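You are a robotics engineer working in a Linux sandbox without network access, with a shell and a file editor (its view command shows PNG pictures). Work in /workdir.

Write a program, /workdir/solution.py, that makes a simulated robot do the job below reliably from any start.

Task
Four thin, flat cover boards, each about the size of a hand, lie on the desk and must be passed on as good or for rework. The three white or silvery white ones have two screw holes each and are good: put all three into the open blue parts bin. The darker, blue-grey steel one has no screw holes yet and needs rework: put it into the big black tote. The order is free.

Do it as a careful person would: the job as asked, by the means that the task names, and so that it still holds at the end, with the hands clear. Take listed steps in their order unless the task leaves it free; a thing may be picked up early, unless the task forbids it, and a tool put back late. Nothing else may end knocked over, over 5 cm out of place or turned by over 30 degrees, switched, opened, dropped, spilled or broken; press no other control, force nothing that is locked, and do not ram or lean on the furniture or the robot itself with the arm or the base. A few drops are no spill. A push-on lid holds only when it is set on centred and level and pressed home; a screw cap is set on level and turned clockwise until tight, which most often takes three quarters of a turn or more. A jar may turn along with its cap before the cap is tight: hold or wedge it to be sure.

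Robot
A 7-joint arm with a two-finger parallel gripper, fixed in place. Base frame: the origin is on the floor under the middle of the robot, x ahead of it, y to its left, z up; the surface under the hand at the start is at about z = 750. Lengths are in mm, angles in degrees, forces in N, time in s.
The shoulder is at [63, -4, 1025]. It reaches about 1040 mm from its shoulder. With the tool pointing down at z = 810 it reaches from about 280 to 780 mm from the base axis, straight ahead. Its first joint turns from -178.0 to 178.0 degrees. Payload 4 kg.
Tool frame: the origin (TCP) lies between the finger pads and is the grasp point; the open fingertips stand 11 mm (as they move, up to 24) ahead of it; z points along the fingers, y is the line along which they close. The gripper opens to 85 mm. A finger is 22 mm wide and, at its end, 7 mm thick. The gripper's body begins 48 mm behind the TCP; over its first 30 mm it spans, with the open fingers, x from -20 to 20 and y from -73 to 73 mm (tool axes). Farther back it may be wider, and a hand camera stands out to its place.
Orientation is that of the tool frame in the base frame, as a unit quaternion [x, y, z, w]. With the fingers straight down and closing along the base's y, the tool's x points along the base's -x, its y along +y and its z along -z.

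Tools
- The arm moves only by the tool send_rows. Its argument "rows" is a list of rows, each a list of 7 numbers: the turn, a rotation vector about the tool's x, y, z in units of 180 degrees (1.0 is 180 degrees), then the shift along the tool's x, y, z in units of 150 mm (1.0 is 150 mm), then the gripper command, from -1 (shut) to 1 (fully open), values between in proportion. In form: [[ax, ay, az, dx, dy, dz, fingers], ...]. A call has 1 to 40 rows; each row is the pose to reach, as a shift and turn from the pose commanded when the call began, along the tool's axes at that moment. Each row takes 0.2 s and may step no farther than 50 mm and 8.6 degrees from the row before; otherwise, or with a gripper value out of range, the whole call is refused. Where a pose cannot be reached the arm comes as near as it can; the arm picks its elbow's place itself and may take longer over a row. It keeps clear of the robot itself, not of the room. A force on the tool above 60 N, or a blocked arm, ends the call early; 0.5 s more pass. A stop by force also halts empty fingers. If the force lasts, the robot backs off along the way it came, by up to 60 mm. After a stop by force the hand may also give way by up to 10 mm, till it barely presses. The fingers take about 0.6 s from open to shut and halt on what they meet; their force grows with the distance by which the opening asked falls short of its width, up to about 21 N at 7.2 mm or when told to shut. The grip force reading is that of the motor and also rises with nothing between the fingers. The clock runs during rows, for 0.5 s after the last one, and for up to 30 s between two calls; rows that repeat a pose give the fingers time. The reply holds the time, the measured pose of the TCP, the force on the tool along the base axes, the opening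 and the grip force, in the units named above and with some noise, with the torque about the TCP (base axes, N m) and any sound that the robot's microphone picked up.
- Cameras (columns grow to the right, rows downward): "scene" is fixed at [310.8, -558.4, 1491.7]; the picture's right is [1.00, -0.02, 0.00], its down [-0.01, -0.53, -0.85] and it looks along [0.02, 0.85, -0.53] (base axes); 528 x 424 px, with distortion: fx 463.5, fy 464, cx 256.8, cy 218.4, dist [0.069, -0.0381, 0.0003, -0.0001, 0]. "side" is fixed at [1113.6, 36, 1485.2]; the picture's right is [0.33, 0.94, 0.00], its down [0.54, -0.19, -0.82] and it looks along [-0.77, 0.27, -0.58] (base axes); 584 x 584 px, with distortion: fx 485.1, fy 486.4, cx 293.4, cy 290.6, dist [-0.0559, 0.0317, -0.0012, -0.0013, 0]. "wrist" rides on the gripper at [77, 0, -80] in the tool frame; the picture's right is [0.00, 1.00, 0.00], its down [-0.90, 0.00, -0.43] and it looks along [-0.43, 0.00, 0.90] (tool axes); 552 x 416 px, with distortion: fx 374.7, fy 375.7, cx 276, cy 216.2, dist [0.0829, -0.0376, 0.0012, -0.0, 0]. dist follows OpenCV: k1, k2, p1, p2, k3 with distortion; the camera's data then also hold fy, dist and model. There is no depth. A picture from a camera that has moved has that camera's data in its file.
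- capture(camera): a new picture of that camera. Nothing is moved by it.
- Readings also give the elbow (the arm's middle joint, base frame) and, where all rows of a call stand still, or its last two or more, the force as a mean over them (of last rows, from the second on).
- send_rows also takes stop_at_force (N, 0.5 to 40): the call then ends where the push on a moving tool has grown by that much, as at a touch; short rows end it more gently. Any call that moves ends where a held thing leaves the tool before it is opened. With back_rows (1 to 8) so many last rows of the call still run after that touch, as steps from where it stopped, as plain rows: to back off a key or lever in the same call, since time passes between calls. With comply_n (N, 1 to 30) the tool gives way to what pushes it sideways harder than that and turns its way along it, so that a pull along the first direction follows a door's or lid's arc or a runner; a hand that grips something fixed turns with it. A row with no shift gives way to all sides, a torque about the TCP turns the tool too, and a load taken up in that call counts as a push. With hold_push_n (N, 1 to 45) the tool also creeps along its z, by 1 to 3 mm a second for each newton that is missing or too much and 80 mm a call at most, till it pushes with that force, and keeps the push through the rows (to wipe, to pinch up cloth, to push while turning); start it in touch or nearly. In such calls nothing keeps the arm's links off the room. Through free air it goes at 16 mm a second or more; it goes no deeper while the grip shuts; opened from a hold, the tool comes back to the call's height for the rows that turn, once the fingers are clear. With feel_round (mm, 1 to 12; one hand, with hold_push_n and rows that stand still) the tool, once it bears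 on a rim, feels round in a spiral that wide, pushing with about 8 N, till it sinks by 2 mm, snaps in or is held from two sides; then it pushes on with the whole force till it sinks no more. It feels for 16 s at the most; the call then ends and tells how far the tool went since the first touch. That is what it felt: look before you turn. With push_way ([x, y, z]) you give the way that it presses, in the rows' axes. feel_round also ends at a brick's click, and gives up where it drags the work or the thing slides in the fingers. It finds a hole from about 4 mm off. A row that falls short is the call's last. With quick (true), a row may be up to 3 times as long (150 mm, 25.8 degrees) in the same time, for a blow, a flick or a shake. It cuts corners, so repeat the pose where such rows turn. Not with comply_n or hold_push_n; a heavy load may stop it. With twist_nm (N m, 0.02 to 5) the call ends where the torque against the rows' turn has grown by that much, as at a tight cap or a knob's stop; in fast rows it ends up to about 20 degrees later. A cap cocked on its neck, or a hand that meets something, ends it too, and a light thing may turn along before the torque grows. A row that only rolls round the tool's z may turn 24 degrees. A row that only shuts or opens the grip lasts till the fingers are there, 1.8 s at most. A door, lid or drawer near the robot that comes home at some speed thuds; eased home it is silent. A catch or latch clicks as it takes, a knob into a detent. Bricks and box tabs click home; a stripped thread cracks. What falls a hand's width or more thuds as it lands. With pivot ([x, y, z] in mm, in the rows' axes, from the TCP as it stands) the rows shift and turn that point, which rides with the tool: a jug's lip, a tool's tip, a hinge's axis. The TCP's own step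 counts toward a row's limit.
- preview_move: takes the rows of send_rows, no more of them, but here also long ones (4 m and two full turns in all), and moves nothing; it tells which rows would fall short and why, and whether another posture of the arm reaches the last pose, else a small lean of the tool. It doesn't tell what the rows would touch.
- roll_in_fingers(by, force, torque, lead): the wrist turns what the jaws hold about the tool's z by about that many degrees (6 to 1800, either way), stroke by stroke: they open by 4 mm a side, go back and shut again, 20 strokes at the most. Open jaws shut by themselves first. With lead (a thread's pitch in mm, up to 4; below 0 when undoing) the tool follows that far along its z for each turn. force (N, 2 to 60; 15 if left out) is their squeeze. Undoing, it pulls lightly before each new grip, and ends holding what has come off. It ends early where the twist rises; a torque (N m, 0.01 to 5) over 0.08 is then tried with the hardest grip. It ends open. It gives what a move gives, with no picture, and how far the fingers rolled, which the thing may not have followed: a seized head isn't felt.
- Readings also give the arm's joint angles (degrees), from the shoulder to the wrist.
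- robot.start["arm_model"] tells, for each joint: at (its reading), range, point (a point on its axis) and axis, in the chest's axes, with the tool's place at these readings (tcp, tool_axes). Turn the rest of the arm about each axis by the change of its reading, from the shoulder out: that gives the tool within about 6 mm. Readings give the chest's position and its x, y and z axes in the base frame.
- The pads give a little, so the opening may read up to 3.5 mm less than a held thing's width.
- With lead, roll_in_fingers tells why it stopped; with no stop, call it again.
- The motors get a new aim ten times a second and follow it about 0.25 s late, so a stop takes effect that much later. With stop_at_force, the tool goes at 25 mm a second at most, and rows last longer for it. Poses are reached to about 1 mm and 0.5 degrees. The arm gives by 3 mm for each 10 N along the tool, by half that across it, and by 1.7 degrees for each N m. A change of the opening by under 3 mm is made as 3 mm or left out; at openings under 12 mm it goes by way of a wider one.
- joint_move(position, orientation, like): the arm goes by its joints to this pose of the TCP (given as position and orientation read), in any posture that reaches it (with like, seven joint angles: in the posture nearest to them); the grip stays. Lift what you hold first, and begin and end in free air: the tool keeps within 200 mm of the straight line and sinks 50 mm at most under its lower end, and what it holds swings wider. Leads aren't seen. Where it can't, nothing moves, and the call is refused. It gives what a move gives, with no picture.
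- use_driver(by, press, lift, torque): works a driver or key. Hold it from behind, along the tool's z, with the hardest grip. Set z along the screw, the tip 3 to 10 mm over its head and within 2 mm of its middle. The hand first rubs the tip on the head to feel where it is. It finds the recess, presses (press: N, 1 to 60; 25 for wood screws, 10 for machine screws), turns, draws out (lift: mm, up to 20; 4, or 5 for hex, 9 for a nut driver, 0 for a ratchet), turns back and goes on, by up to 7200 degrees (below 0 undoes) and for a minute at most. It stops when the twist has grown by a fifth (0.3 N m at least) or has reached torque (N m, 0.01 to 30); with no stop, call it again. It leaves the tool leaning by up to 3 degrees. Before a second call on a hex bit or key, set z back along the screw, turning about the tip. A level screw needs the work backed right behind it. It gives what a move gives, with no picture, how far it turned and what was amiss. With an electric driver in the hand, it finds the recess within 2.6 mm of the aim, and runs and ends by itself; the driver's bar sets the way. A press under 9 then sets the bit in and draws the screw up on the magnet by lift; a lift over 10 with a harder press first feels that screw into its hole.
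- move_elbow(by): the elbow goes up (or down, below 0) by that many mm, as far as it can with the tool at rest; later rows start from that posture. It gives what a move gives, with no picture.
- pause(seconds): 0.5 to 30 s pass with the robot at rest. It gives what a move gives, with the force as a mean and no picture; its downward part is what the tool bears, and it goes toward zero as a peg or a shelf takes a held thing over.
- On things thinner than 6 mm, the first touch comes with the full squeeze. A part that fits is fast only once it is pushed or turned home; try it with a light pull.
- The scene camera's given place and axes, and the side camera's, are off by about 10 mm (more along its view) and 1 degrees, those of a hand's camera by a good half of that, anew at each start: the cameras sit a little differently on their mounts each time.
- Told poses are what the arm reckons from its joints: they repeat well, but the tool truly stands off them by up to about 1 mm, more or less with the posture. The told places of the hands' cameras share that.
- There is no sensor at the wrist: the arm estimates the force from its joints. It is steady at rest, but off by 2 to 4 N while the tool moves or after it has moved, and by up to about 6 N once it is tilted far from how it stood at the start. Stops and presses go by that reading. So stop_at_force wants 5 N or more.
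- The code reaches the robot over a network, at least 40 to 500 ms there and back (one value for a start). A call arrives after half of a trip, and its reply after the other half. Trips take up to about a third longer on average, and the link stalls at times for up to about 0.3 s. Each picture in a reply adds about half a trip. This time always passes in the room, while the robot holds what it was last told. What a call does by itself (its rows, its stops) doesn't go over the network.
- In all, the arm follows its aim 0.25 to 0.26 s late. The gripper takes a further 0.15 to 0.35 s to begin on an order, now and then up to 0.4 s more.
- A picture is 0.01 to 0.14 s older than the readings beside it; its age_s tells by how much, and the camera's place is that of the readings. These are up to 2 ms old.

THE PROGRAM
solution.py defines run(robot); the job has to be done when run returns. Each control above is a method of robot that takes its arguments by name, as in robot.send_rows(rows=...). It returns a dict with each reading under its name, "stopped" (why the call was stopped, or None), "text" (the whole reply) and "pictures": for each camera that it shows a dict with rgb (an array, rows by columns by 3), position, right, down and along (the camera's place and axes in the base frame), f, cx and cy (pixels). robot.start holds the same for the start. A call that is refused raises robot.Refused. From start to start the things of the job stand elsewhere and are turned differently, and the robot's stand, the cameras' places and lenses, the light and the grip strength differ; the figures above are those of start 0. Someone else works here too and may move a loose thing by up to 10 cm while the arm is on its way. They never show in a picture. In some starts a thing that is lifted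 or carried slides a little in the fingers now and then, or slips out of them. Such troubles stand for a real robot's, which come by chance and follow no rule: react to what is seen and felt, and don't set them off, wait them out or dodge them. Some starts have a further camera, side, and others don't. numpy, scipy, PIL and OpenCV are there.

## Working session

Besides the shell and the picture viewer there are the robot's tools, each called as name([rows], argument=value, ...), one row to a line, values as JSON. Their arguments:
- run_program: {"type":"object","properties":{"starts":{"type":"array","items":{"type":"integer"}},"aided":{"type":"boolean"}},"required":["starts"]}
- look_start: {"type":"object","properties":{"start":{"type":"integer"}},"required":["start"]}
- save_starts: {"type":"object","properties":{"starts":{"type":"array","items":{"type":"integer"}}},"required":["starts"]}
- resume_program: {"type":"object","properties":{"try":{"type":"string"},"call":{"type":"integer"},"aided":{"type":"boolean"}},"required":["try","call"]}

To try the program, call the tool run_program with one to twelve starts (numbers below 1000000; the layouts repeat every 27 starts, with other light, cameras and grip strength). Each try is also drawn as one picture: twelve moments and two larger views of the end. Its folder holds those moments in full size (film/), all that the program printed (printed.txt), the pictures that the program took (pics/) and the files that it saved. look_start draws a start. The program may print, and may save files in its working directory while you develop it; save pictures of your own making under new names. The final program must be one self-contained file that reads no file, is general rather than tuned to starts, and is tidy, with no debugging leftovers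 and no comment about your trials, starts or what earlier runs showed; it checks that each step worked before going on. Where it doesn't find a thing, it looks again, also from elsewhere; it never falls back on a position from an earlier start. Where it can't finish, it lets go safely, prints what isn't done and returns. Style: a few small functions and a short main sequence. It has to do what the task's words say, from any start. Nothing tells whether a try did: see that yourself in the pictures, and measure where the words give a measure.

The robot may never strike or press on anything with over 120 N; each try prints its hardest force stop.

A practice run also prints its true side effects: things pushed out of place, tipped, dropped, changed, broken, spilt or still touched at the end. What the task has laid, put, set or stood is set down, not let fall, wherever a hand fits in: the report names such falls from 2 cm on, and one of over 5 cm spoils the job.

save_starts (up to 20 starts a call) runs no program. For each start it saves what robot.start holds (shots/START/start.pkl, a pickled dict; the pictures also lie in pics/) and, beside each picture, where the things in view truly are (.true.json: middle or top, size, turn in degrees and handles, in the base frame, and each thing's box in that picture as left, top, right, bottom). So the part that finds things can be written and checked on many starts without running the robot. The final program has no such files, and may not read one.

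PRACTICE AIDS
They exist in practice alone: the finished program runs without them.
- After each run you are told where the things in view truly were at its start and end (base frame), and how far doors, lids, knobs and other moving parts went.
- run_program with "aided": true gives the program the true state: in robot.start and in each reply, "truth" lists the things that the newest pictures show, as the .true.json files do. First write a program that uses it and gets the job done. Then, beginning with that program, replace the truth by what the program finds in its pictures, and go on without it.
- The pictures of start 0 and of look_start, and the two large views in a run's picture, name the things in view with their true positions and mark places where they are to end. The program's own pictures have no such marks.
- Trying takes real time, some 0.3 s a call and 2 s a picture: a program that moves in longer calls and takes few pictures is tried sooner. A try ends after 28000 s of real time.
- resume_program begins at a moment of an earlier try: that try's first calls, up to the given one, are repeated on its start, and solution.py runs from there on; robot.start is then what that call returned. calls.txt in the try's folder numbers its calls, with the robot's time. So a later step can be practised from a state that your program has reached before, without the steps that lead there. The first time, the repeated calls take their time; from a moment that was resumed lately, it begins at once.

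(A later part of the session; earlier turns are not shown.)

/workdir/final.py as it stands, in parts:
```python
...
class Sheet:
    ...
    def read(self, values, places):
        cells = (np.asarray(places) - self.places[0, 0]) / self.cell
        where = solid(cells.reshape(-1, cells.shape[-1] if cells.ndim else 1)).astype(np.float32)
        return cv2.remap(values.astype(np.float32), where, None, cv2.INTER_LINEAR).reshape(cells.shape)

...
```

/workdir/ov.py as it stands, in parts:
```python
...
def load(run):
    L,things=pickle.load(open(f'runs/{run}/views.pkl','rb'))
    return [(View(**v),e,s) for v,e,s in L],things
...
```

run_program(starts=[4000,4001,4002,4003,4004,4005,4006,4007,4008,4009,4010,4011])

```text
start 4000: the program ran to its end; ended at 370 s after 151 calls; force stops 0; side effects: none; picture: runs/033_start4000/film.png
truly, at the start (base frame, mm): blank cover plate middle [293.0, 434.0, 752.0], turned 167.0 degrees; cover plates bin middle [725.0, 301.0, 795.0], turned -135.0 degrees; steel blank plate middle [433.0, 543.0, 751.0], turned 28.0 degrees; black storage tote middle [74.0, 774.0, 835.0], turned -132.0 degrees; blank cover plate middle [552.0, 486.0, 752.0], turned -19.0 degrees; blank cover plate middle [462.0, 239.0, 752.0], turned -61.0 degrees; purple cordless drill chuck middle [555.0, 220.0, 943.0], turned to -0.0 degrees (shut 0.0, open 360.0)
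truly, at the end (base frame, mm): blank cover plate middle [705.0, 324.0, 761.0], turned 45.0 degrees; cover plates bin middle [725.0, 301.0, 795.0], turned -135.0 degrees; steel blank plate middle [74.0, 780.0, 758.0], turned -42.0 degrees; black storage tote middle [74.0, 774.0, 835.0], turned -132.0 degrees; blank cover plate middle [727.0, 301.0, 756.0], turned -136.0 degrees; blank cover plate middle [726.0, 300.0, 766.0], turned -136.0 degrees; purple cordless drill chuck middle [555.0, 220.0, 943.0], turned to -0.0 degrees (shut 0.0, open 360.0); purple cordless drill direction switch middle [638.0, 151.0, 975.0], turned to 20.0 degrees (shut -20.0, open 20.0); purple cordless drill middle [620.0, 166.0, 883.0], turned -130.0 degrees; heat shrink sleeve middle [240.0, 542.0, 752.0], turned -69.0 degrees; heat shrink sleeve middle [252.0, 558.0, 752.0], turned -73.0 degrees; heat shrink sleeve middle [264.0, 574.0, 752.0], turned -77.0 degrees; heat shrink sleeve middle [276.0, 590.0, 752.0], turned -81.0 degrees
truly, parts that move: purple cordless drill chuck turns from 0 (shut) to 360 (open) degrees: -0 at the start, -0 to -0 on the way, -0 at the end; telephone one key slides from 0 (shut) to 3 (open) mm: -0 at the start, -0 to -0 on the way, -0 at the end; telephone four key slides from 0 (shut) to 3 (open) mm: -0 at the start, -0 to -0 on the way, -0 at the end; telephone seven key slides from 0 (shut) to 3 (open) mm: -0 at the start, -0 to -0 on the way, -0 at the end; purple cordless drill direction switch turns from -20 (shut) to 20 (open) degrees: 20 at the start, 20 to 20 on the way, 20 at the end; stubby impact driver chuck turns from 0 (shut) to 360 (open) degrees: -0 at the start, -0 to -0 on the way, -0 at the end; monitor power key slides from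 0 (shut) to 3 (open) mm: -0 at the start, -0 to -0 on the way, -0 at the end; telephone two key slides from 0 (shut) to 3 (open) mm: -0 at the start, -0 to -0 on the way, -0 at the end

start 4001: the program ran to its end; ended at 275 s after 105 calls; force stops 0; side effects: none; picture: runs/033_start4001/film.png
truly, at the start (base frame, mm): blank cover plate middle [215.0, 339.0, 752.0], turned -177.0 degrees; cover plates bin middle [654.0, 230.0, 795.0], turned -135.0 degrees; steel blank plate middle [346.0, 463.0, 751.0], turned -178.0 degrees; black storage tote middle [3.0, 704.0, 835.0], turned -132.0 degrees; blank cover plate middle [496.0, 398.0, 752.0], turned -174.0 degrees; blank cover plate middle [382.0, 310.0, 752.0], turned -53.0 degrees; purple cordless drill chuck middle [484.0, 150.0, 943.0], turned to -0.0 degrees (shut 0.0, open 360.0); heat shrink sleeve middle [170.0, 471.0, 752.0], turned -69.0 degrees; heat shrink sleeve middle [182.0, 487.0, 752.0], turned -73.0 degrees; heat shrink sleeve middle [194.0, 503.0, 752.0], turned -77.0 degrees
truly, at the end (base frame, mm): blank cover plate middle [659.0, 228.0, 766.0], turned -136.0 degrees; cover plates bin middle [654.0, 230.0, 795.0], turned -135.0 degrees; steel blank plate middle [-5.0, 712.0, 758.0], turned -43.0 degrees; black storage tote middle [3.0, 704.0, 835.0], turned -132.0 degrees; blank cover plate middle [659.0, 228.0, 761.0], turned -135.0 degrees; blank cover plate middle [659.0, 231.0, 756.0], turned -135.0 degrees; purple cordless drill chuck middle [484.0, 150.0, 943.0], turned to -0.0 degrees (shut 0.0, open 360.0); purple cordless drill trigger middle [536.0, 106.0, 901.0], slid to -0.0 (shut 0.0, open 8.0); purple cordless drill direction switch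 middle [567.0, 80.0, 975.0], turned to 20.0 degrees (shut -20.0, open 20.0); purple cordless drill middle [549.0, 95.0, 883.0], turned -130.0 degrees; heat shrink sleeve middle [170.0, 471.0, 752.0], turned -69.0 degrees; heat shrink sleeve middle [182.0, 487.0, 752.0], turned -73.0 degrees; heat shrink sleeve middle [194.0, 503.0, 752.0], turned -77.0 degrees; heat shrink sleeve middle [206.0, 520.0, 752.0], turned -81.0 degrees; camera monitor middle [663.0, 458.0, 1000.0], turned -45.0 degrees; black test lead middle [195.0, 544.0, 752.0]
truly, parts that move: purple cordless drill chuck turns from 0 (shut) to 360 (open) degrees: -0 at the start, -0 to -0 on the way, -0 at the end; telephone one key slides from 0 (shut) to 3 (open) mm: -0 at the start, -0 to -0 on the way, -0 at the end; telephone four key slides from 0 (shut) to 3 (open) mm: -0 at the start, -0 to -0 on the way, -0 at the end; telephone seven key slides from 0 (shut) to 3 (open) mm: -0 at the start, -0 to -0 on the way, -0 at the end; telephone two key slides from 0 (shut) to 3 (open) mm: -0 at the start, -0 to -0 on the way, -0 at the end; telephone star key slides from 0 (shut) to 3 (open) mm: -0 at the start, -0 to -0 on the way, -0 at the end; telephone five key slides from 0 (shut) to 3 (open) mm: -0 at the start, -0 to -0 on the way, -0 at the end; telephone eight key slides from 0 (shut) to 3 (open) mm: -0 at the start, -0 to -0 on the way, -0 at the end

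start 4002: the program ran to its end; ended at 318 s after 121 calls; force stops 0; side effects: none; picture: runs/033_start4002/film.png
truly, at the start (base frame, mm): blank cover plate middle [350.0, 441.0, 752.0], turned 157.0 degrees; cover plates bin middle [725.0, 301.0, 795.0], turned -135.0 degrees; steel blank plate middle [430.0, 584.0, 751.0], turned -145.0 degrees; black storage tote middle [74.0, 774.0, 835.0], turned -132.0 degrees; blank cover plate middle [567.0, 420.0, 752.0], turned 128.0 degrees; blank cover plate middle [468.0, 311.0, 752.0], turned -43.0 degrees; purple cordless drill chuck middle [555.0, 221.0, 943.0], turned to -0.0 degrees (shut 0.0, open 360.0); heat shrink sleeve middle [240.0, 542.0, 752.0], turned -69.0 degrees
truly, at the end (base frame, mm): blank cover plate middle [729.0, 299.0, 756.0], turned 45.0 degrees; cover plates bin middle [725.0, 301.0, 795.0], turned -135.0 degrees; steel blank plate middle [71.0, 774.0, 758.0], turned 137.0 degrees; black storage tote middle [74.0, 774.0, 835.0], turned -132.0 degrees; blank cover plate middle [728.0, 299.0, 761.0], turned 45.0 degrees; blank cover plate middle [728.0, 298.0, 766.0], turned -136.0 degrees; purple cordless drill chuck middle [555.0, 221.0, 943.0], turned to -0.0 degrees (shut 0.0, open 360.0); purple cordless drill direction switch middle [638.0, 151.0, 975.0], turned to 20.0 degrees (shut -20.0, open 20.0); purple cordless drill middle [620.0, 166.0, 883.0], turned -130.0 degrees; heat shrink sleeve middle [240.0, 542.0, 752.0], turned -69.0 degrees; heat shrink sleeve middle [252.0, 558.0, 752.0], turned -73.0 degrees; heat shrink sleeve middle [264.0, 574.0, 752.0], turned -77.0 degrees; heat shrink sleeve middle [276.0, 590.0, 752.0], turned -81.0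 degrees
truly, parts that move: purple cordless drill chuck turns from 0 (shut) to 360 (open) degrees: -0 at the start, -0 to -0 on the way, -0 at the end; telephone one key slides from 0 (shut) to 3 (open) mm: -0 at the start, -0 to -0 on the way, -0 at the end; telephone four key slides from 0 (shut) to 3 (open) mm: -0 at the start, -0 to -0 on the way, -0 at the end; telephone seven key slides from 0 (shut) to 3 (open) mm: -0 at the start, -0 to -0 on the way, -0 at the end; telephone star key slides from 0 (shut) to 3 (open) mm: -0 at the start, -0 to -0 on the way, -0 at the end; telephone two key slides from 0 (shut) to 3 (open) mm: -0 at the start, -0 to -0 on the way, -0 at the end; telephone five key slides from 0 (shut) to 3 (open) mm: -0 at the start, -0 to -0 on the way, -0 at the end; purple cordless drill direction switch turns from -20 (shut) to 20 (open) degrees: 20 at the start, 20 to 20 on the way, 20 at the end

start 4003: the program ran to its end; ended at 515 s after 206 calls; force stops 0; side effects: none; picture: runs/033_start4003/film.png
truly, at the start (base frame, mm): blank cover plate middle [467.0, 414.0, 752.0], turned -136.0 degrees; cover plates bin middle [760.0, 265.0, 795.0], turned -135.0 degrees; steel blank plate middle [508.0, 575.0, 751.0], turned -46.0 degrees; black storage tote middle [109.0, 739.0, 835.0], turned -132.0 degrees; blank cover plate middle [594.0, 424.0, 752.0], turned -135.0 degrees; blank cover plate middle [453.0, 264.0, 752.0], turned -112.0 degrees; purple cordless drill chuck middle [590.0, 185.0, 943.0], turned to -0.0 degrees (shut 0.0, open 360.0); purple cordless drill direction switch middle [673.0, 116.0, 975.0], turned to 20.0 degrees (shut -20.0, open 20.0); purple cordless drill trigger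 middle [642.0, 142.0, 901.0], slid to -0.0 (shut 0.0, open 8.0); purple cordless drill middle [655.0, 130.0, 883.0], turned -130.0 degrees
truly, at the end (base frame, mm): blank cover plate middle [768.0, 269.0, 756.0], turned 46.0 degrees; cover plates bin middle [760.0, 265.0, 795.0], turned -135.0 degrees; steel blank plate middle [99.0, 752.0, 758.0], turned -41.0 degrees; black storage tote middle [109.0, 739.0, 835.0], turned -132.0 degrees; blank cover plate middle [768.0, 267.0, 766.0], turned -135.0 degrees; blank cover plate middle [768.0, 268.0, 761.0], turned -134.0 degrees; purple cordless drill chuck middle [590.0, 185.0, 943.0], turned to -0.0 degrees (shut 0.0, open 360.0); heat shrink sleeve middle [276.0, 506.0, 752.0], turned -69.0 degrees; purple cordless drill direction switch middle [673.0, 116.0, 975.0], turned to 20.0 degrees (shut -20.0, open 20.0); heat shrink sleeve middle [288.0, 523.0, 752.0], turned -73.0 degrees; purple cordless drill middle [655.0, 130.0, 883.0], turned -130.0 degrees; heat shrink sleeve middle [300.0, 539.0, 752.0], turned -77.0 degrees; heat shrink sleeve middle [310.0, 554.0, 752.0], turned -85.0 degrees; black test lead middle [260.0, 551.0, 752.0]; heat shrink sleeve middle [221.0, 550.0, 752.0], turned -43.0 degrees; heat shrink sleeve middle [233.0, 566.0, 752.0], turned -47.0 degrees
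truly, parts that move: purple cordless drill chuck turns from 0 (shut) to 360 (open) degrees: -0 at the start, -0 to -0 on the way, -0 at the end; purple cordless drill direction switch turns from -20 (shut) to 20 (open) degrees: 20 at the start, 20 to 20 on the way, 20 at the end; purple cordless drill trigger slides from 0 (shut) to 8 (open) mm: -0 at the start, -0 to -0 on the way, -0 at the end; stubby impact driver chuck turns from 0 (shut) to 360 (open) degrees: -0 at the start, -0 to -0 on the way, -0 at the end; telephone one key slides from 0 (shut) to 3 (open) mm: -0 at the start, -0 to -0 on the way, -0 at the end; telephone two key slides from 0 (shut) to 3 (open) mm: -0 at the start, -0 to -0 on the way, -0 at the end; telephone four key slides from 0 (shut) to 3 (open) mm: -0 at the start, -0 to -0 on the way, -0 at the end; telephone five key slides from 0 (shut) to 3 (open) mm: -0 at the start, -0 to -0 on the way, -0 at the end

start 4004: the program ran to its end; ended at 459 s after 178 calls; force stops 0; side effects: none; picture: runs/033_start4004/film.png
truly, at the start (base frame, mm): blank cover plate middle [344.0, 463.0, 752.0], turned -54.0 degrees; cover plates bin middle [689.0, 265.0, 795.0], turned -135.0 degrees; steel blank plate middle [417.0, 530.0, 751.0], turned -45.0 degrees; black storage tote middle [39.0, 739.0, 835.0], turned -132.0 degrees; blank cover plate middle [522.0, 458.0, 752.0], turned -137.0 degrees; blank cover plate middle [443.0, 231.0, 752.0], turned 66.0 degrees; purple cordless drill chuck middle [519.0, 185.0, 943.0], turned to -0.0 degrees (shut 0.0, open 360.0)
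truly, at the end (base frame, mm): blank cover plate middle [693.0, 260.0, 756.0], turned -135.0 degrees; cover plates bin middle [690.0, 265.0, 795.0], turned -135.0 degrees; steel blank plate middle [37.0, 738.0, 758.0], turned 138.0 degrees; black storage tote middle [39.0, 739.0, 835.0], turned -132.0 degrees; blank cover plate middle [691.0, 262.0, 761.0], turned 45.0 degrees; blank cover plate middle [690.0, 263.0, 766.0], turned 45.0 degrees; purple cordless drill chuck middle [519.0, 185.0, 943.0], turned to -0.0 degrees (shut 0.0, open 360.0); purple cordless drill direction switch middle [602.0, 116.0, 975.0], turned to 20.0 degrees (shut -20.0, open 20.0); purple cordless drill middle [585.0, 130.0, 883.0], turned -130.0 degrees; heat shrink sleeve middle [205.0, 506.0, 752.0], turned -69.0 degrees; heat shrink sleeve middle [217.0, 523.0, 752.0], turned -73.0 degrees; heat shrink sleeve middle [229.0, 539.0, 752.0], turned -77.0 degrees; heat shrink sleeve middle [241.0, 555.0, 752.0], turned -81.0 degrees; black test lead middle [230.0, 580.0, 752.0]; heat shrink sleeve middle [150.0, 550.0, 752.0], turned -43.0 degrees; drill battery pack middle [582.0, 132.0, 772.0], turned -130.0 degrees
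truly, parts that move: purple cordless drill chuck turns from 0 (shut) to 360 (open) degrees: -0 at the start, -0 to -0 on the way, -0 at the end; telephone one key slides from 0 (shut) to 3 (open) mm: -0 at the start, -0 to -0 on the way, -0 at the end; telephone four key slides from 0 (shut) to 3 (open) mm: -0 at the start, -0 to -0 on the way, -0 at the end; telephone seven key slides from 0 (shut) to 3 (open) mm: -0 at the start, -0 to -0 on the way, -0 at the end; telephone two key slides from 0 (shut) to 3 (open) mm: -0 at the start, -0 to -0 on the way, -0 at the end; telephone star key slides from 0 (shut) to 3 (open) mm: -0 at the start, -0 to -0 on the way, -0 at the end; telephone five key slides from 0 (shut) to 3 (open) mm: -0 at the start, -0 to -0 on the way, -0 at the end; telephone eight key slides from 0 (shut) to 3 (open) mm: -0 at the start, -0 to -0 on the way, -0 at the end

start 4005: the program ran to its end; ended at 433 s after 153 calls; force stops 0; side effects: none; picture: runs/033_start4005/film.png
truly, at the start (base frame, mm): blank cover plate middle [293.0, 329.0, 752.0], turned -147.0 degrees; cover plates bin middle [725.0, 230.0, 795.0], turned -135.0 degrees; steel blank plate middle [420.0, 479.0, 751.0], turned 96.0 degrees; black storage tote middle [74.0, 704.0, 835.0], turned -132.0 degrees; blank cover plate middle [554.0, 368.0, 752.0], turned -78.0 degrees; blank cover plate middle [435.0, 243.0, 752.0], turned 41.0 degrees; purple cordless drill chuck middle [555.0, 150.0, 943.0], turned to -0.0 degrees (shut 0.0, open 360.0); purple cordless drill direction switch middle [638.0, 80.0, 975.0], turned to 20.0 degrees (shut -20.0, open 20.0); purple cordless drill trigger middle [607.0, 106.0, 901.0], slid to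 -0.0 (shut 0.0, open 8.0); purple cordless drill middle [620.0, 95.0, 883.0], turned -130.0 degrees; camera monitor middle [734.0, 458.0, 1000.0], turned -45.0 degrees; drill battery pack middle [618.0, 97.0, 772.0], turned -130.0 degrees
truly, at the end (base frame, mm): blank cover plate middle [729.0, 228.0, 761.0], turned -135.0 degrees; cover plates bin middle [725.0, 230.0, 795.0], turned -135.0 degrees; steel blank plate middle [85.0, 693.0, 758.0], turned -43.0 degrees; black storage tote middle [74.0, 704.0, 835.0], turned -132.0 degrees; blank cover plate middle [730.0, 231.0, 756.0], turned -135.0 degrees; blank cover plate middle [750.0, 210.0, 766.0], turned 45.0 degrees; purple cordless drill chuck middle [555.0, 150.0, 943.0], turned to -0.0 degrees (shut 0.0, open 360.0); purple cordless drill trigger middle [607.0, 106.0, 901.0], slid to -0.0 (shut 0.0, open 8.0); heat shrink sleeve middle [240.0, 471.0, 752.0], turned -69.0 degrees; purple cordless drill direction switch middle [638.0, 80.0, 975.0], turned to 20.0 degrees (shut -20.0, open 20.0); heat shrink sleeve middle [252.0, 487.0, 752.0], turned -73.0 degrees; heat shrink sleeve middle [264.0, 503.0, 752.0], turned -77.0 degrees; purple cordless drill middle [620.0, 95.0, 883.0], turned -130.0 degrees; heat shrink sleeve middle [276.0, 520.0, 752.0], turned -81.0 degrees; heat shrink sleeve middle [185.0, 515.0, 752.0], turned -43.0 degrees; black test lead middle [265.0, 544.0, 752.0]
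truly, parts that move: purple cordless drill chuck turns from 0 (shut) to 360 (open) degrees: -0 at the start, -0 to -0 on the way, -0 at the end; purple cordless drill direction switch turns from -20 (shut) to 20 (open) degrees: 20 at the start, 20 to 20 on the way, 20 at the end; purple cordless drill trigger slides from 0 (shut) to 8 (open) mm: -0 at the start, -0 to -0 on the way, -0 at the end; telephone one key slides from 0 (shut) to 3 (open) mm: -0 at the start, -0 to -0 on the way, -0 at the end; telephone four key slides from 0 (shut) to 3 (open) mm: -0 at the start, -0 to -0 on the way, -0 at the end; telephone seven key slides from 0 (shut) to 3 (open) mm: -0 at the start, -0 to -0 on the way, -0 at the end; telephone two key slides from 0 (shut) to 3 (open) mm: -0 at the start, -0 to -0 on the way, -0 at the end; telephone five key slides from 0 (shut) to 3 (open) mm: -0 at the start, -0 to -0 on the way, -0 at the end

start 4006: the program ran to its end; ended at 441 s after 173 calls; force stops 0; side effects: none; picture: runs/033_start4006/film.png
truly, at the start (base frame, mm): blank cover plate middle [274.0, 470.0, 752.0], turned 171.0 degrees; cover plates bin middle [654.0, 301.0, 795.0], turned -135.0 degrees; steel blank plate middle [391.0, 589.0, 751.0], turned -74.0 degrees; black storage tote middle [3.0, 774.0, 835.0], turned -132.0 degrees; blank cover plate middle [416.0, 424.0, 752.0], turned 116.0 degrees; blank cover plate middle [397.0, 204.0, 752.0], turned 51.0 degrees; purple cordless drill chuck middle [484.0, 221.0, 943.0], turned to -0.0 degrees (shut 0.0, open 360.0)
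truly, at the end (base frame, mm): blank cover plate middle [657.0, 299.0, 756.0], turned 45.0 degrees; cover plates bin middle [654.0, 301.0, 795.0], turned -135.0 degrees; steel blank plate middle [-9.0, 783.0, 758.0], turned -42.0 degrees; black storage tote middle [3.0, 774.0, 835.0], turned -132.0 degrees; blank cover plate middle [658.0, 299.0, 761.0], turned 45.0 degrees; blank cover plate middle [655.0, 300.0, 766.0], turned 46.0 degrees; purple cordless drill chuck middle [484.0, 221.0, 943.0], turned to -0.0 degrees (shut 0.0, open 360.0); purple cordless drill direction switch middle [567.0, 151.0, 975.0], turned to 20.0 degrees (shut -20.0, open 20.0); purple cordless drill middle [549.0, 166.0, 883.0], turned -130.0 degrees; heat shrink sleeve middle [170.0, 542.0, 752.0], turned -69.0 degrees; drill battery pack middle [547.0, 168.0, 772.0], turned -130.0 degrees; heat shrink sleeve middle [182.0, 558.0, 752.0], turned -73.0 degrees; heat shrink sleeve middle [194.0, 574.0, 752.0], turned -77.0 degrees; heat shrink sleeve middle [206.0, 590.0, 752.0], turned -81.0 degrees
truly, parts that move: purple cordless drill chuck turns from 0 (shut) to 360 (open) degrees: -0 at the start, -0 to -0 on the way, -0 at the end; telephone one key slides from 0 (shut) to 3 (open) mm: -0 at the start, -0 to -0 on the way, -0 at the end; telephone four key slides from 0 (shut) to 3 (open) mm: -0 at the start, -0 to -0 on the way, -0 at the end; purple cordless drill direction switch turns from -20 (shut) to 20 (open) degrees: 20 at the start, 20 to 20 on the way, 20 at the end; stubby impact driver chuck turns from 0 (shut) to 360 (open) degrees: -0 at the start, -0 to -0 on the way, -0 at the end; monitor power key slides from 0 (shut) to 3 (open) mm: -0 at the start, -0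 to -0 on the way, -0 at the end; telephone two key slides from 0 (shut) to 3 (open) mm: -0 at the start, -0 to -0 on the way, -0 at the end; telephone five key slides from 0 (shut) to 3 (open) mm: -0 at the start, -0 to -0 on the way, -0 at the end

start 4007: the program ran to its end; ended at 446 s after 170 calls; force stops 0; side effects: none; picture: runs/033_start4007/film.png
truly, at the start (base frame, mm): blank cover plate middle [334.0, 375.0, 752.0], turned 58.0 degrees; cover plates bin middle [689.0, 265.0, 795.0], turned -135.0 degrees; steel blank plate middle [359.0, 475.0, 751.0], turned 137.0 degrees; black storage tote middle [39.0, 739.0, 835.0], turned -132.0 degrees; blank cover plate middle [523.0, 406.0, 752.0], turned 74.0 degrees; blank cover plate middle [445.0, 229.0, 752.0], turned -162.0 degrees; purple cordless drill chuck middle [519.0, 185.0, 943.0], turned to -0.0 degrees (shut 0.0, open 360.0); purple cordless drill direction switch middle [602.0, 116.0, 975.0], turned to 20.0 degrees (shut -20.0, open 20.0); purple cordless drill trigger middle [571.0, 142.0, 901.0], slid to -0.0 (shut 0.0, open 8.0); purple cordless drill middle [585.0, 130.0, 883.0], turned -130.0 degrees
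truly, at the end (base frame, mm): blank cover plate middle [692.0, 263.0, 756.0], turned 46.0 degrees; cover plates bin middle [690.0, 266.0, 795.0], turned -135.0 degrees; steel blank plate middle [30.0, 745.0, 758.0], turned 137.0 degrees; black storage tote middle [39.0, 739.0, 835.0], turned -132.0 degrees; blank cover plate middle [715.0, 240.0, 761.0], turned 46.0 degrees; blank cover plate middle [690.0, 264.0, 766.0], turned -135.0 degrees; purple cordless drill chuck middle [519.0, 185.0, 943.0], turned to -0.0 degrees (shut 0.0, open 360.0); purple cordless drill direction switch middle [602.0, 116.0, 975.0], turned to 20.0 degrees (shut -20.0, open 20.0); purple cordless drill middle [585.0, 130.0, 883.0], turned -130.0 degrees; heat shrink sleeve middle [205.0, 506.0, 752.0], turned -69.0 degrees; heat shrink sleeve middle [217.0, 523.0, 752.0], turned -73.0 degrees; heat shrink sleeve middle [229.0, 539.0, 752.0], turned -77.0 degrees; heat shrink sleeve middle [241.0, 555.0, 752.0], turned -81.0 degrees; drill battery pack middle [582.0, 132.0, 772.0], turned -130.0 degrees; black test lead middle [230.0, 580.0, 752.0]; heat shrink sleeve middle [150.0, 550.0, 752.0], turned -43.0 degrees
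truly, parts that move: purple cordless drill chuck turns from 0 (shut) to 360 (open) degrees: -0 at the start, -0 to -0 on the way, -0 at the end; purple cordless drill direction switch turns from -20 (shut) to 20 (open) degrees: 20 at the start, 20 to 20 on the way, 20 at the end; purple cordless drill trigger slides from 0 (shut) to 8 (open) mm: -0 at the start, -0 to -0 on the way, -0 at the end; telephone one key slides from 0 (shut) to 3 (open) mm: -0 at the start, -0 to -0 on the way, -0 at the end; telephone four key slides from 0 (shut) to 3 (open) mm: -0 at the start, -0 to -0 on the way, -0 at the end; telephone seven key slides from 0 (shut) to 3 (open) mm: -0 at the start, -0 to -0 on the way, -0 at the end; telephone two key slides from 0 (shut) to 3 (open) mm: -0 at the start, -0 to -0 on the way, -0 at the end; telephone five key slides from 0 (shut) to 3 (open) mm: -0 at the start, -0 to -0 on the way, -0 at the end

start 4008: the program ran to its end; ended at 285 s after 111 calls; force stops 0; side effects: none; picture: runs/033_start4008/film.png
truly, at the start (base frame, mm): blank cover plate middle [396.0, 438.0, 752.0], turned -8.0 degrees; cover plates bin middle [760.0, 265.0, 795.0], turned -135.0 degrees; steel blank plate middle [488.0, 530.0, 751.0], turned -45.0 degrees; black storage tote middle [109.0, 739.0, 835.0], turned -132.0 degrees; blank cover plate middle [615.0, 413.0, 752.0], turned -14.0 degrees; blank cover plate middle [520.0, 236.0, 752.0], turned -73.0 degrees; heat shrink sleeve middle [276.0, 506.0, 752.0], turned -69.0 degrees
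truly, at the end (base frame, mm): blank cover plate middle [761.0, 257.0, 756.0], turned -136.0 degrees; cover plates bin middle [760.0, 265.0, 795.0], turned -135.0 degrees; steel blank plate middle [100.0, 747.0, 758.0], turned -42.0 degrees; black storage tote middle [109.0, 739.0, 835.0], turned -132.0 degrees; blank cover plate middle [759.0, 257.0, 761.0], turned 44.0 degrees; blank cover plate middle [760.0, 258.0, 766.0], turned -135.0 degrees; purple cordless drill chuck middle [590.0, 185.0, 943.0], turned to -0.0 degrees (shut 0.0, open 360.0); heat shrink sleeve middle [276.0, 506.0, 752.0], turned -69.0 degrees; purple cordless drill direction switch middle [673.0, 116.0, 975.0], turned to 20.0 degrees (shut -20.0, open 20.0); heat shrink sleeve middle [288.0, 523.0, 752.0], turned -73.0 degrees; purple cordless drill middle [655.0, 130.0, 883.0], turned -130.0 degrees; heat shrink sleeve middle [300.0, 539.0, 752.0], turned -77.0 degrees; heat shrink sleeve middle [312.0, 555.0, 752.0], turned -81.0 degrees; heat shrink sleeve middle [221.0, 550.0, 752.0], turned -43.0 degrees; heat shrink sleeve middle [233.0, 566.0, 752.0], turned -47.0 degrees; black test lead middle [301.0, 580.0, 752.0]
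truly, parts that move: telephone one key slides from 0 (shut) to 3 (open) mm: -0 at the start, -0 to -0 on the way, -0 at the end; telephone four key slides from 0 (shut) to 3 (open) mm: -0 at the start, -0 to -0 on the way, -0 at the end; telephone seven key slides from 0 (shut) to 3 (open) mm: -0 at the start, -0 to -0 on the way, -0 at the end; purple cordless drill chuck turns from 0 (shut) to 360 (open) degrees: -0 at the start, -0 to -0 on the way, -0 at the end; purple cordless drill direction switch turns from -20 (shut) to 20 (open) degrees: 20 at the start, 20 to 20 on the way, 20 at the end; stubby impact driver chuck turns from 0 (shut) to 360 (open) degrees: -0 at the start, -0 to -0 on the way, -0 at the end; telephone two key slides from 0 (shut) to 3 (open) mm: -0 at the start, -0 to -0 on the way, -0 at the end; telephone three key slides from 0 (shut) to 3 (open) mm: -0 at the start, -0 to -0 on the way, -0 at the end

start 4009: the program ran to its end; ended at 250 s after 99 calls; force stops 0; side effects: none; picture: runs/033_start4009/film.png
truly, at the start (base frame, mm): blank cover plate middle [450.0, 88.0, 752.0], turned -93.0 degrees; cover plates bin middle [675.0, -250.0, 795.0], turned 180.0 degrees; steel blank plate middle [656.0, 108.0, 751.0], turned 152.0 degrees; black storage tote middle [550.0, 545.0, 835.0], turned -177.0 degrees; blank cover plate middle [670.0, -20.0, 752.0], turned 180.0 degrees; blank cover plate middle [532.0, -44.0, 752.0], turned -38.0 degrees; purple cordless drill chuck middle [498.0, -187.0, 943.0], turned to -0.0 degrees (shut 0.0, open 360.0); purple cordless drill direction switch middle [507.0, -294.0, 975.0], turned to 20.0 degrees (shut -20.0, open 20.0); purple cordless drill trigger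 middle [504.0, -254.0, 901.0], slid to -0.0 (shut 0.0, open 8.0); purple cordless drill middle [505.0, -272.0, 883.0], turned -175.0 degrees
truly, at the end (base frame, mm): blank cover plate middle [677.0, -255.0, 756.0], turned 180.0 degrees; cover plates bin middle [675.0, -250.0, 795.0], turned 180.0 degrees; steel blank plate middle [550.0, 555.0, 758.0], turned -87.0 degrees; black storage tote middle [550.0, 545.0, 835.0], turned -177.0 degrees; blank cover plate middle [677.0, -253.0, 761.0], turned 180.0 degrees; blank cover plate middle [676.0, -281.0, 766.0], turned 0.0 degrees; purple cordless drill chuck middle [498.0, -187.0, 943.0], turned to -0.0 degrees (shut 0.0, open 360.0); purple cordless drill direction switch middle [507.0, -294.0, 975.0], turned to 20.0 degrees (shut -20.0, open 20.0); purple cordless drill middle [505.0, -272.0, 883.0], turned -175.0 degrees; heat shrink sleeve middle [503.0, 263.0, 752.0], turned -114.0 degrees; heat shrink sleeve middle [523.0, 266.0, 752.0], turned -118.0 degrees; heat shrink sleeve middle [543.0, 269.0, 752.0], turned -122.0 degrees; heat shrink sleeve middle [563.0, 272.0, 752.0], turned -126.0 degrees; drill battery pack middle [505.0, -269.0, 772.0], turned -175.0 degrees; black test lead middle [573.0, 297.0, 752.0]; camera monitor middle [842.0, -95.0, 1000.0], turned -90.0 degrees
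truly, parts that move: purple cordless drill chuck turns from 0 (shut) to 360 (open) degrees: -0 at the start, -0 to -0 on the way, -0 at the end; purple cordless drill direction switch turns from -20 (shut) to 20 (open) degrees: 20 at the start, 20 to 20 on the way, 20 at the end; purple cordless drill trigger slides from 0 (shut) to 8 (open) mm: -0 at the start, -0 to -0 on the way, -0 at the end; telephone one key slides from 0 (shut) to 3 (open) mm: -0 at the start, -0 to -0 on the way, -0 at the end; stubby impact driver chuck turns from 0 (shut) to 360 (open) degrees: -0 at the start, -0 to -0 on the way, -0 at the end; monitor power key slides from 0 (shut) to 3 (open) mm: -0 at the start, -0 to -0 on the way, -0 at the end; telephone two key slides from 0 (shut) to 3 (open) mm: -0 at the start, -0 to -0 on the way, -0 at the end; telephone four key slides from 0 (shut) to 3 (open) mm: -0 at the start, -0 to -0 on the way, -0 at the end

start 4010: the program ran to its end; ended at 437 s after 181 calls; force stops 0; side effects: none; picture: runs/033_start4010/film.png
truly, at the start (base frame, mm): blank cover plate middle [283.0, 443.0, 752.0], turned 113.0 degrees; cover plates bin middle [689.0, 336.0, 795.0], turned -135.0 degrees; steel blank plate middle [417.0, 601.0, 751.0], turned -45.0 degrees; black storage tote middle [39.0, 810.0, 835.0], turned -132.0 degrees; blank cover plate middle [454.0, 465.0, 752.0], turned -148.0 degrees; blank cover plate middle [361.0, 349.0, 752.0], turned -63.0 degrees
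truly, at the end (base frame, mm): blank cover plate middle [695.0, 335.0, 761.0], turned 45.0 degrees; cover plates bin middle [689.0, 336.0, 795.0], turned -135.0 degrees; steel blank plate middle [21.0, 832.0, 758.0], turned -44.0 degrees; black storage tote middle [39.0, 810.0, 835.0], turned -132.0 degrees; blank cover plate middle [695.0, 336.0, 766.0], turned -134.0 degrees; blank cover plate middle [696.0, 336.0, 756.0], turned -135.0 degrees; purple cordless drill chuck middle [519.0, 256.0, 943.0], turned to -0.0 degrees (shut 0.0, open 360.0); purple cordless drill direction switch middle [602.0, 186.0, 975.0], turned to 20.0 degrees (shut -20.0, open 20.0); purple cordless drill middle [585.0, 201.0, 883.0], turned -130.0 degrees; heat shrink sleeve middle [205.0, 577.0, 752.0], turned -69.0 degrees; drill battery pack middle [582.0, 203.0, 772.0], turned -130.0 degrees; heat shrink sleeve middle [217.0, 593.0, 752.0], turned -73.0 degrees
truly, parts that move: purple cordless drill chuck turns from 0 (shut) to 360 (open) degrees: -0 at the start, -0 to -0 on the way, -0 at the end; purple cordless drill direction switch turns from -20 (shut) to 20 (open) degrees: 20 at the start, 20 to 20 on the way, 20 at the end; stubby impact driver chuck turns from 0 (shut) to 360 (open) degrees: -0 at the start, -0 to -0 on the way, -0 at the end; monitor power key slides from 0 (shut) to 3 (open) mm: -0 at the start, -0 to -0 on the way, -0 at the end; telephone one key slides from 0 (shut) to 3 (open) mm: -0 at the start, -0 to -0 on the way, -0 at the end; telephone two key slides from 0 (shut) to 3 (open) mm: -0 at the start, -0 to -0 on the way, -0 at the end; telephone four key slides from 0 (shut) to 3 (open) mm: -0 at the start, -0 to -0 on the way, -0 at the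 end; telephone five key slides from 0 (shut) to 3 (open) mm: -0 at the start, -0 to -0 on the way, -0 at the end

start 4011: the program ran to its end; ended at 438 s after 183 calls; force stops 0; side effects: none; picture: runs/033_start4011/film.png
truly, at the start (base frame, mm): blank cover plate middle [256.0, 365.0, 752.0], turned -97.0 degrees; cover plates bin middle [689.0, 265.0, 795.0], turned -135.0 degrees; steel blank plate middle [381.0, 475.0, 751.0], turned -40.0 degrees; black storage tote middle [39.0, 739.0, 835.0], turned -132.0 degrees; blank cover plate middle [484.0, 439.0, 752.0], turned 137.0 degrees; blank cover plate middle [460.0, 237.0, 752.0], turned -132.0 degrees; purple cordless drill chuck middle [519.0, 185.0, 943.0], turned to -0.0 degrees (shut 0.0, open 360.0); purple cordless drill direction switch middle [602.0, 116.0, 975.0], turned to 20.0 degrees (shut -20.0, open 20.0); purple cordless drill trigger middle [571.0, 142.0, 901.0], slid to -0.0 (shut 0.0, open 8.0)
truly, at the end (base frame, mm): blank cover plate middle [693.0, 264.0, 761.0], turned -137.0 degrees; cover plates bin middle [689.0, 265.0, 795.0], turned -135.0 degrees; steel blank plate middle [44.0, 739.0, 758.0], turned -42.0 degrees; black storage tote middle [39.0, 739.0, 835.0], turned -132.0 degrees; blank cover plate middle [693.0, 267.0, 756.0], turned 44.0 degrees; blank cover plate middle [713.0, 244.0, 766.0], turned -136.0 degrees; purple cordless drill chuck middle [519.0, 185.0, 943.0], turned to -0.0 degrees (shut 0.0, open 360.0); purple cordless drill trigger middle [571.0, 142.0, 901.0], slid to -0.0 (shut 0.0, open 8.0); purple cordless drill direction switch middle [602.0, 116.0, 975.0], turned to 20.0 degrees (shut -20.0, open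 20.0); purple cordless drill middle [585.0, 130.0, 883.0], turned -130.0 degrees; heat shrink sleeve middle [205.0, 506.0, 752.0], turned -69.0 degrees; heat shrink sleeve middle [217.0, 523.0, 752.0], turned -73.0 degrees; heat shrink sleeve middle [229.0, 539.0, 752.0], turned -77.0 degrees; heat shrink sleeve middle [241.0, 555.0, 752.0], turned -81.0 degrees; black test lead middle [230.0, 580.0, 752.0]; heat shrink sleeve middle [150.0, 550.0, 752.0], turned -43.0 degrees
truly, parts that move: purple cordless drill chuck turns from 0 (shut) to 360 (open) degrees: -0 at the start, -0 to -0 on the way, -0 at the end; purple cordless drill direction switch turns from -20 (shut) to 20 (open) degrees: 20 at the start, 20 to 20 on the way, 20 at the end; purple cordless drill trigger slides from 0 (shut) to 8 (open) mm: -0 at the start, -0 to -0 on the way, -0 at the end; telephone one key slides from 0 (shut) to 3 (open) mm: -0 at the start, -0 to -0 on the way, -0 at the end; telephone four key slides from 0 (shut) to 3 (open) mm: -0 at the start, -0 to -0 on the way, -0 at the end; telephone seven key slides from 0 (shut) to 3 (open) mm: -0 at the start, -0 to -0 on the way, -0 at the end; telephone two key slides from 0 (shut) to 3 (open) mm: -0 at the start, -0 to -0 on the way, -0 at the end; telephone star key slides from 0 (shut) to 3 (open) mm: -0 at the start, -0 to -0 on the way, -0 at the end
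```

```bash
cd /workdir; for d in runs/033_*; do echo "== $d: $(wc -l < $d/calls.txt) calls; printed: $(cat $d/printed.txt | head -3)"; done; ls runs/033_start4003; head -30 runs/033_start4003/calls.txt | cut -c1-260
```

```text
== runs/033_start4000: 151 calls; printed: 
== runs/033_start4001: 105 calls; printed: 
== runs/033_start4002: 121 calls; printed: 
== runs/033_start4003: 206 calls; printed: 
== runs/033_start4004: 178 calls; printed: 
== runs/033_start4005: 153 calls; printed: 
== runs/033_start4006: 173 calls; printed: 
== runs/033_start4007: 170 calls; printed: 
== runs/033_start4008: 111 calls; printed: 
== runs/033_start4009: 99 calls; printed: 
== runs/033_start4010: 181 calls; printed: 
== runs/033_start4011: 183 calls; printed: 
calls.txt
film
film.png
pics
printed.txt
solution.py
1 1.0 s send_rows
2 1.1 s capture
3 5.6 s send_rows
4 5.7 s capture
5 9.8 s send_rows
6 10.0 s capture
7 14.1 s send_rows
8 14.2 s capture
9 20.2 s send_rows
10 20.4 s capture
11 25.3 s send_rows
12 25.4 s capture
13 32.9 s send_rows
14 33.0 s capture
15 42.1 s send_rows
16 42.3 s capture
17 48.0 s send_rows
18 48.1 s capture
19 58.8 s send_rows
20 58.9 s capture
21 64.4 s send_rows
22 64.5 s capture
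23 71.1 s send_rows
24 71.2 s capture
25 72.7 s send_rows
26 74.9 s send_rows
27 76.5 s send_rows
28 77.9 s send_rows
29 85.6 s send_rows
30 90.6 s send_rows
```

View /workdir/runs/033_start4003/film.png

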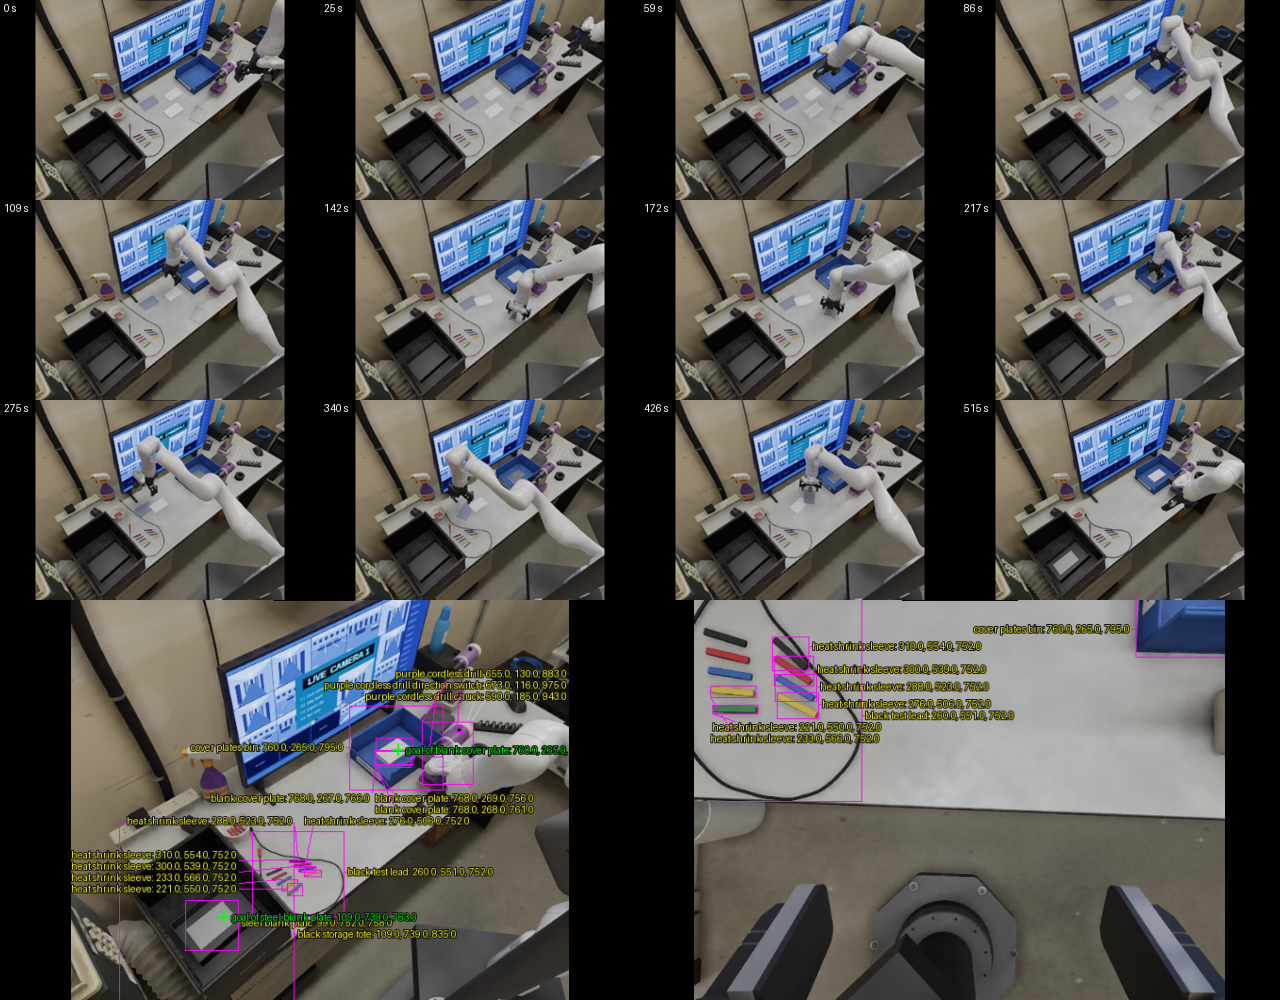

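```bash
cd /workdir; ls runs/033_start4003/pics | head -8; ls runs/033_start4003/pics | wc -l; ls runs/033_start4003/film; python - <<'E'
import json,glob
f=sorted(glob.glob('/workdir/runs/033_start4003/pics/*wrist*.json'))
print(len(f)); print(open(f[5]).read()[:900])
E
cat src/z_dev.py
```

```text
000_scene.json
000_scene.png
000_side.json
000_side.png
000_wrist.json
000_wrist.png
002_scene.json
002_scene.png
110
00_0s.png
01_25s.png
02_59s.png
03_86s.png
04_109s.png
05_142s.png
06_172s.png
07_217s.png
08_275s.png
09_340s.png
10_426s.png
11_515s.png
52
{"position": [638.5, 98.1, 1230.3], "right": [0.8856, -0.4645, -0.0002], "down": [-0.4611, -0.8791, -0.1207], "along": [0.0559, 0.107, -0.9926], "f": 374.7, "cx": 276.0, "cy": 216.2, "fy": 375.7, "dist": [0.0829, -0.0376, 0.0012, -0.0, 0], "model": "radial", "age_s": 0.111}


# DEV
import pickle as _pk, time as _tm, traceback as _tb
_LOG = []; _RUN = run
def _f(x):
    if isinstance(x, Grip): return f'grip({_f(x.board)} f{x.flip} o{x.offset} w{x.opening} m{x.merit:.0f})'
    if isinstance(x, Board): return f"{'sw'[bool(x.good)]}({x.place.real:.0f},{x.place.imag:.0f},{x.yaw:.0f} s{x.score:.2f})"
    if isinstance(x, (complex, np.complexfloating)): return f'({x.real:.0f},{x.imag:.0f})'
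    if isinstance(x, (float, np.floating)): return f'{x:.2f}' if abs(x) < 2 else f'{x:.1f}' if abs(x) < 30 else f'{x:.0f}'
    if isinstance(x, dict): return ' '.join(f'{k}{_f(v)}' for k, v in x.items())
    if isinstance(x, (list, tuple, np.ndarray)): return '[' + ' '.join(_f(v) for v in x) + ']'
    return str(x)
_OUT = []
def _say(*a): _OUT.append(' '.join(x if isinstance(x, str) else _f(x) for x in a))
def _wrap(owner, name, show):
    old = getattr(owner, name) if owner else globals()[name]
    def new(*a, **k):
        r = old(*a, **k); show(r, *a, **k); return r
    setattr(owner, name, new) if owner else globals().__setitem__(name, new)
_EV = []
def _follow(r, arm, route, step=35, rest=1, **g):
    s = arm.state; err = np.degrees((turns_of(arm.pose) * arm.orientation.inv()).magnitude()[0])
    _say('   go', len(route), route[-1], '->', s['position'], s['force'], s['grip_width'], s['gripper_force'], s['clock'], (s['stopped'] or '')[:70])
    if not r and not g or 'left the tool' in (s['stopped'] or '') or err > 3:
        _say('   TEXT', s['joint angles'], [l for l in s['text'].split('\n') if 'row' in l])
        _EV.append(('LOST' if 'left the tool' in (s['stopped'] or '') else 'STOP' if s['stopped'] else 'short' if not r else 'turn') + _f(s['position']))
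_wrap(Arm, 'follow', _follow)
_wrap(Job, 'look_from', lambda r, j, p: _say('look', len(_LOG) - 1, r, j.eyes.error))
_wrap(Job, 'inspect', lambda r, j, n, g: _say('inspect', n, g, r))
_wrap(None, 'locate', lambda r, n, *a: _say('  locate', n, r))
_wrap(Job, 'survey', lambda r, j: (_say('survey', r, j.scene.things if j.scene else None), _EV.append(f'survey{len(j.eyes.told)}:' + ''.join(k[0] for k in j.scene.things) if r else 'NOSURVEY')))
_wrap(Eyes, 'track', lambda r, e, b, s, w: _say('track', len(_LOG) - 1, b, '->', r, e.error))
_wrap(Job, 'pick', lambda r, j, g: (_say('pick', r, g), _EV.append(('pick' if r else 'MISS') + 'sw'[bool(g.board.good)])))
_wrap(Job, 'bring_down', lambda r, j, p, c: (_say('put', r, p, j.arm.position), _EV.append(f'put{j.arm.position[2] - p[2]:.0f}' if r else 'NOPUT')))
_wrap(None, 'measure', lambda r, v, b, z, s, w: z != DESK + 4 and (_say('check', len(_LOG) - 1, b, z, '->', r), _EV.append(f'c{r.score:.2f}')))
_wrap(Job, 'face_down', lambda r, j, b, bs: (_say('face_down', r, b.pallor, j.steel), r and _EV.append('FACEDOWN')))
_wrap(Arm, 'straighten', lambda r, a: (_say('straighten', a.state['joint angles']), _EV.append('straight')))
_wrap(Job, 'approach', lambda r, j, p: r or _EV.append('TOUCH' + _f(j.arm.position)))
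_wrap(Job, 'tip_over', lambda r, j, p: _EV.append('TIP'))
_wrap(None, 'best_trestle', lambda r, *a: (_say('trestle', r), _EV.append('NOTRESTLE' if r is None else 'trestle')))
_wrap(Job, 'slide', lambda r, j, b, bs: (_say('slide', r, b), _EV.append('slide' if r else 'NOSLIDE')))
_wrap(None, 'best_slide', lambda r, s, b, sh: _say('  best_slide', sh, r[0][0], r[2]))
_wrap(None, 'berth', lambda r, *a: _say('  berth', r))
_wrap(Eyes, 'look', lambda r, e: _LOG.append((replace(e.told[-1], rgb=e.told[-1].rgb.clip(0, 255).round().astype(np.uint8)), e.error, {k: v for k, v in e.arm.state.items() if k != 'pictures'})))
_JOB = []
_wrap(Job, '__init__', lambda r, j, robot: _JOB.append(j))
def run(robot):
    t0 = _tm.process_time()
    try:
        _RUN(robot)
    except Exception:
        print(_tb.format_exc()[-500:])
    finally:
        print(' '.join(_EV)[:420], f'cpu{_tm.process_time() - t0:.0f}')
        open('trace.txt', 'w').write('\n'.join(_OUT))
        _pk.dump(([(vars(v), e, s) for v, e, s in _LOG], _JOB[0].scene and _JOB[0].scene.things), open('views.pkl', 'wb'))
```

```bash
cd /workdir; cat > seq.py <<'E'
import json,glob,sys,os,numpy as np
for d in sorted(glob.glob(f'/workdir/runs/{sys.argv[1]}*')):
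    calls={int(l.split()[0]):(float(l.split()[1]),l.split()[3]) for l in open(d+'/calls.txt')}
    out=[];last=0
    for f in sorted(glob.glob(d+'/pics/*wrist.json')):
        n=int(os.path.basename(f)[:3]); j=json.load(open(f))
        if n==0: continue
        R=np.array([j['right'],j['down'],j['along']])
        # tool axes from camera axes
        C=np.array([[0,1,0],[-.9,0,-.43],[-.43,0,.9]])
        T=R.T@C
        tcp=np.array(j['position'])-T@np.array([77,0,-80])
        up=T[2,2]<-.97
        kind='l'
        if abs(tcp[2]-788)<10: kind='LOW'
        elif abs(tcp[2]-920)<10 and up: kind='hi'
        elif abs(tcp[2]-980)<10 and up: kind='PUT'
        gap=n-last-1; last=n
        out.append((f'+{gap} ' if gap>2 else '')+(f'{kind}{n}({tcp[0]:.0f},{tcp[1]:.0f})' if kind in('LOW','PUT') else kind))
    print(os.path.basename(d),' '.join(out),'\n')
E
python seq.py 033
```

```text
033_start4000 +3 l l l l l l l l +5 l l l hi LOW40(406,531) +21 l l l l l l l l hi LOW85(345,507) +21 l l l hi LOW118(540,459) +11 PUT130(704,324) +3 l hi LOW139(259,450) +11 PUT151(728,298) l +10 l hi LOW170(418,315) +11 PUT182(705,325) l 

033_start4001 +4 l l l l l l +5 l l +5 l hi LOW40(316,462) +23 PUT64(19,690) l l hi LOW75(358,291) +12 PUT88(637,251) l hi LOW97(496,429) +12 PUT110(637,251) l hi LOW118(216,370) +12 PUT131(639,251) l 

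033_start4002 +3 l l l l l l l l +5 l hi LOW36(401,562) +24 l l hi LOW70(336,408) +12 PUT83(704,320) l +11 l hi LOW103(521,414) +12 PUT116(703,319) +3 l +9 l hi LOW135(401,324) +13 PUT149(704,320) l 

033_start4003 +3 l l l l l l l l l hi LOW33(489,396) +14 PUT48(743,293) +3 l hi LOW58(572,451) +9 l hi LOW73(425,281) +8 l l hi LOW90(456,314) +8 l l hi LOW106(457,315) +12 PUT119(744,294) +3 l +10 l l l hi LOW143(482,578) +10 l +10 l hi l hi l +10 l hi LOW191(355,624) +8 l hi LOW205(604,451) +18 PUT224(124,732) l hi LOW232(467,535) +11 PUT244(745,293) l 

033_start4004 +3 l l l l l l +5 l l +5 l l hi LOW42(315,442) +13 PUT56(667,282) +3 l l hi LOW68(437,506) +17 l l l l l hi LOW101(348,363) +21 l l hi LOW131(544,434) +10 l +10 l hi LOW158(559,442) +8 l hi LOW171(558,440) +12 PUT184(712,239) l +10 l hi LOW202(395,329) +11 PUT214(667,284) l 

033_start4005 +3 l l l l l l l l l l +3 hi LOW37(426,447) +9 l l l l l hi LOW64(425,445) +17 l l l l l hi LOW97(548,421) +20 PUT118(58,717) +3 l l l hi LOW131(523,360) +11 PUT143(709,250) l hi LOW151(279,356) +11 PUT163(708,252) +3 l hi LOW171(416,266) +13 PUT185(731,230) l 

033_start4006 +3 l l l l l l +5 l l +5 l l hi LOW42(402,554) +14 l l l +3 l l hi LOW73(331,459) +9 l l l l l hi LOW98(329,459) +20 l +3 l hi LOW127(268,433) +12 PUT140(633,319) +5 l hi LOW150(388,406) +9 l hi LOW165(384,404) +11 PUT177(633,319) l +10 l hi LOW195(305,331) +11 PUT207(633,318) l 

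033_start4007 +3 l l l l l l +5 l l +5 l l hi LOW42(383,450) +9 l l l l l hi LOW68(338,491) +4 l l hi LOW81(383,448) +8 l l l l l hi LOW105(387,442) +22 PUT128(54,722) +3 l l l hi LOW141(306,388) +11 PUT153(669,282) l hi LOW161(493,410) +11 PUT173(689,261) +3 l +9 l hi LOW192(370,312) +11 PUT204(668,283) l 

033_start4008 +3 l l l l l l l l l l hi LOW35(513,504) +24 PUT60(125,722) l hi LOW68(394,403) +13 PUT82(736,277) l hi LOW91(626,439) +12 PUT104(738,278) l +11 l hi LOW123(477,309) +12 PUT136(737,279) l 

033_start4009 +4 l l l l l l l l l hi LOW33(626,122) +23 PUT57(549,521) l hi LOW66(418,88) +12 PUT79(675,-223) +3 l hi LOW88(670,8) +12 PUT101(675,-223) +3 l hi LOW110(550,-21) +12 PUT123(675,-252) l 

033_start4010 +3 l l l l l l l l l hi LOW33(443,575) +14 l hi LOW54(406,432) +17 l l l hi LOW82(417,444) +12 l l l l l l l l +4 l l l l hi LOW129(411,447) +22 l l hi LOW160(334,332) +12 PUT173(674,357) l hi LOW181(257,428) +11 PUT193(673,356) l hi LOW201(470,429) +12 PUT214(718,311) l 

033_start4011 +3 l l l l l l +5 l l +5 l l l l l hi LOW47(410,456) +15 l l l l l l l l hi LOW83(480,454) +25 l +3 l l l l hi LOW124(480,413) +12 PUT137(674,290) l l hi LOW147(291,362) +8 l hi LOW161(321,420) +8 l hi LOW174(323,423) +12 PUT187(673,289) l +10 l hi LOW205(394,298) +11 PUT217(693,268) l 
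```

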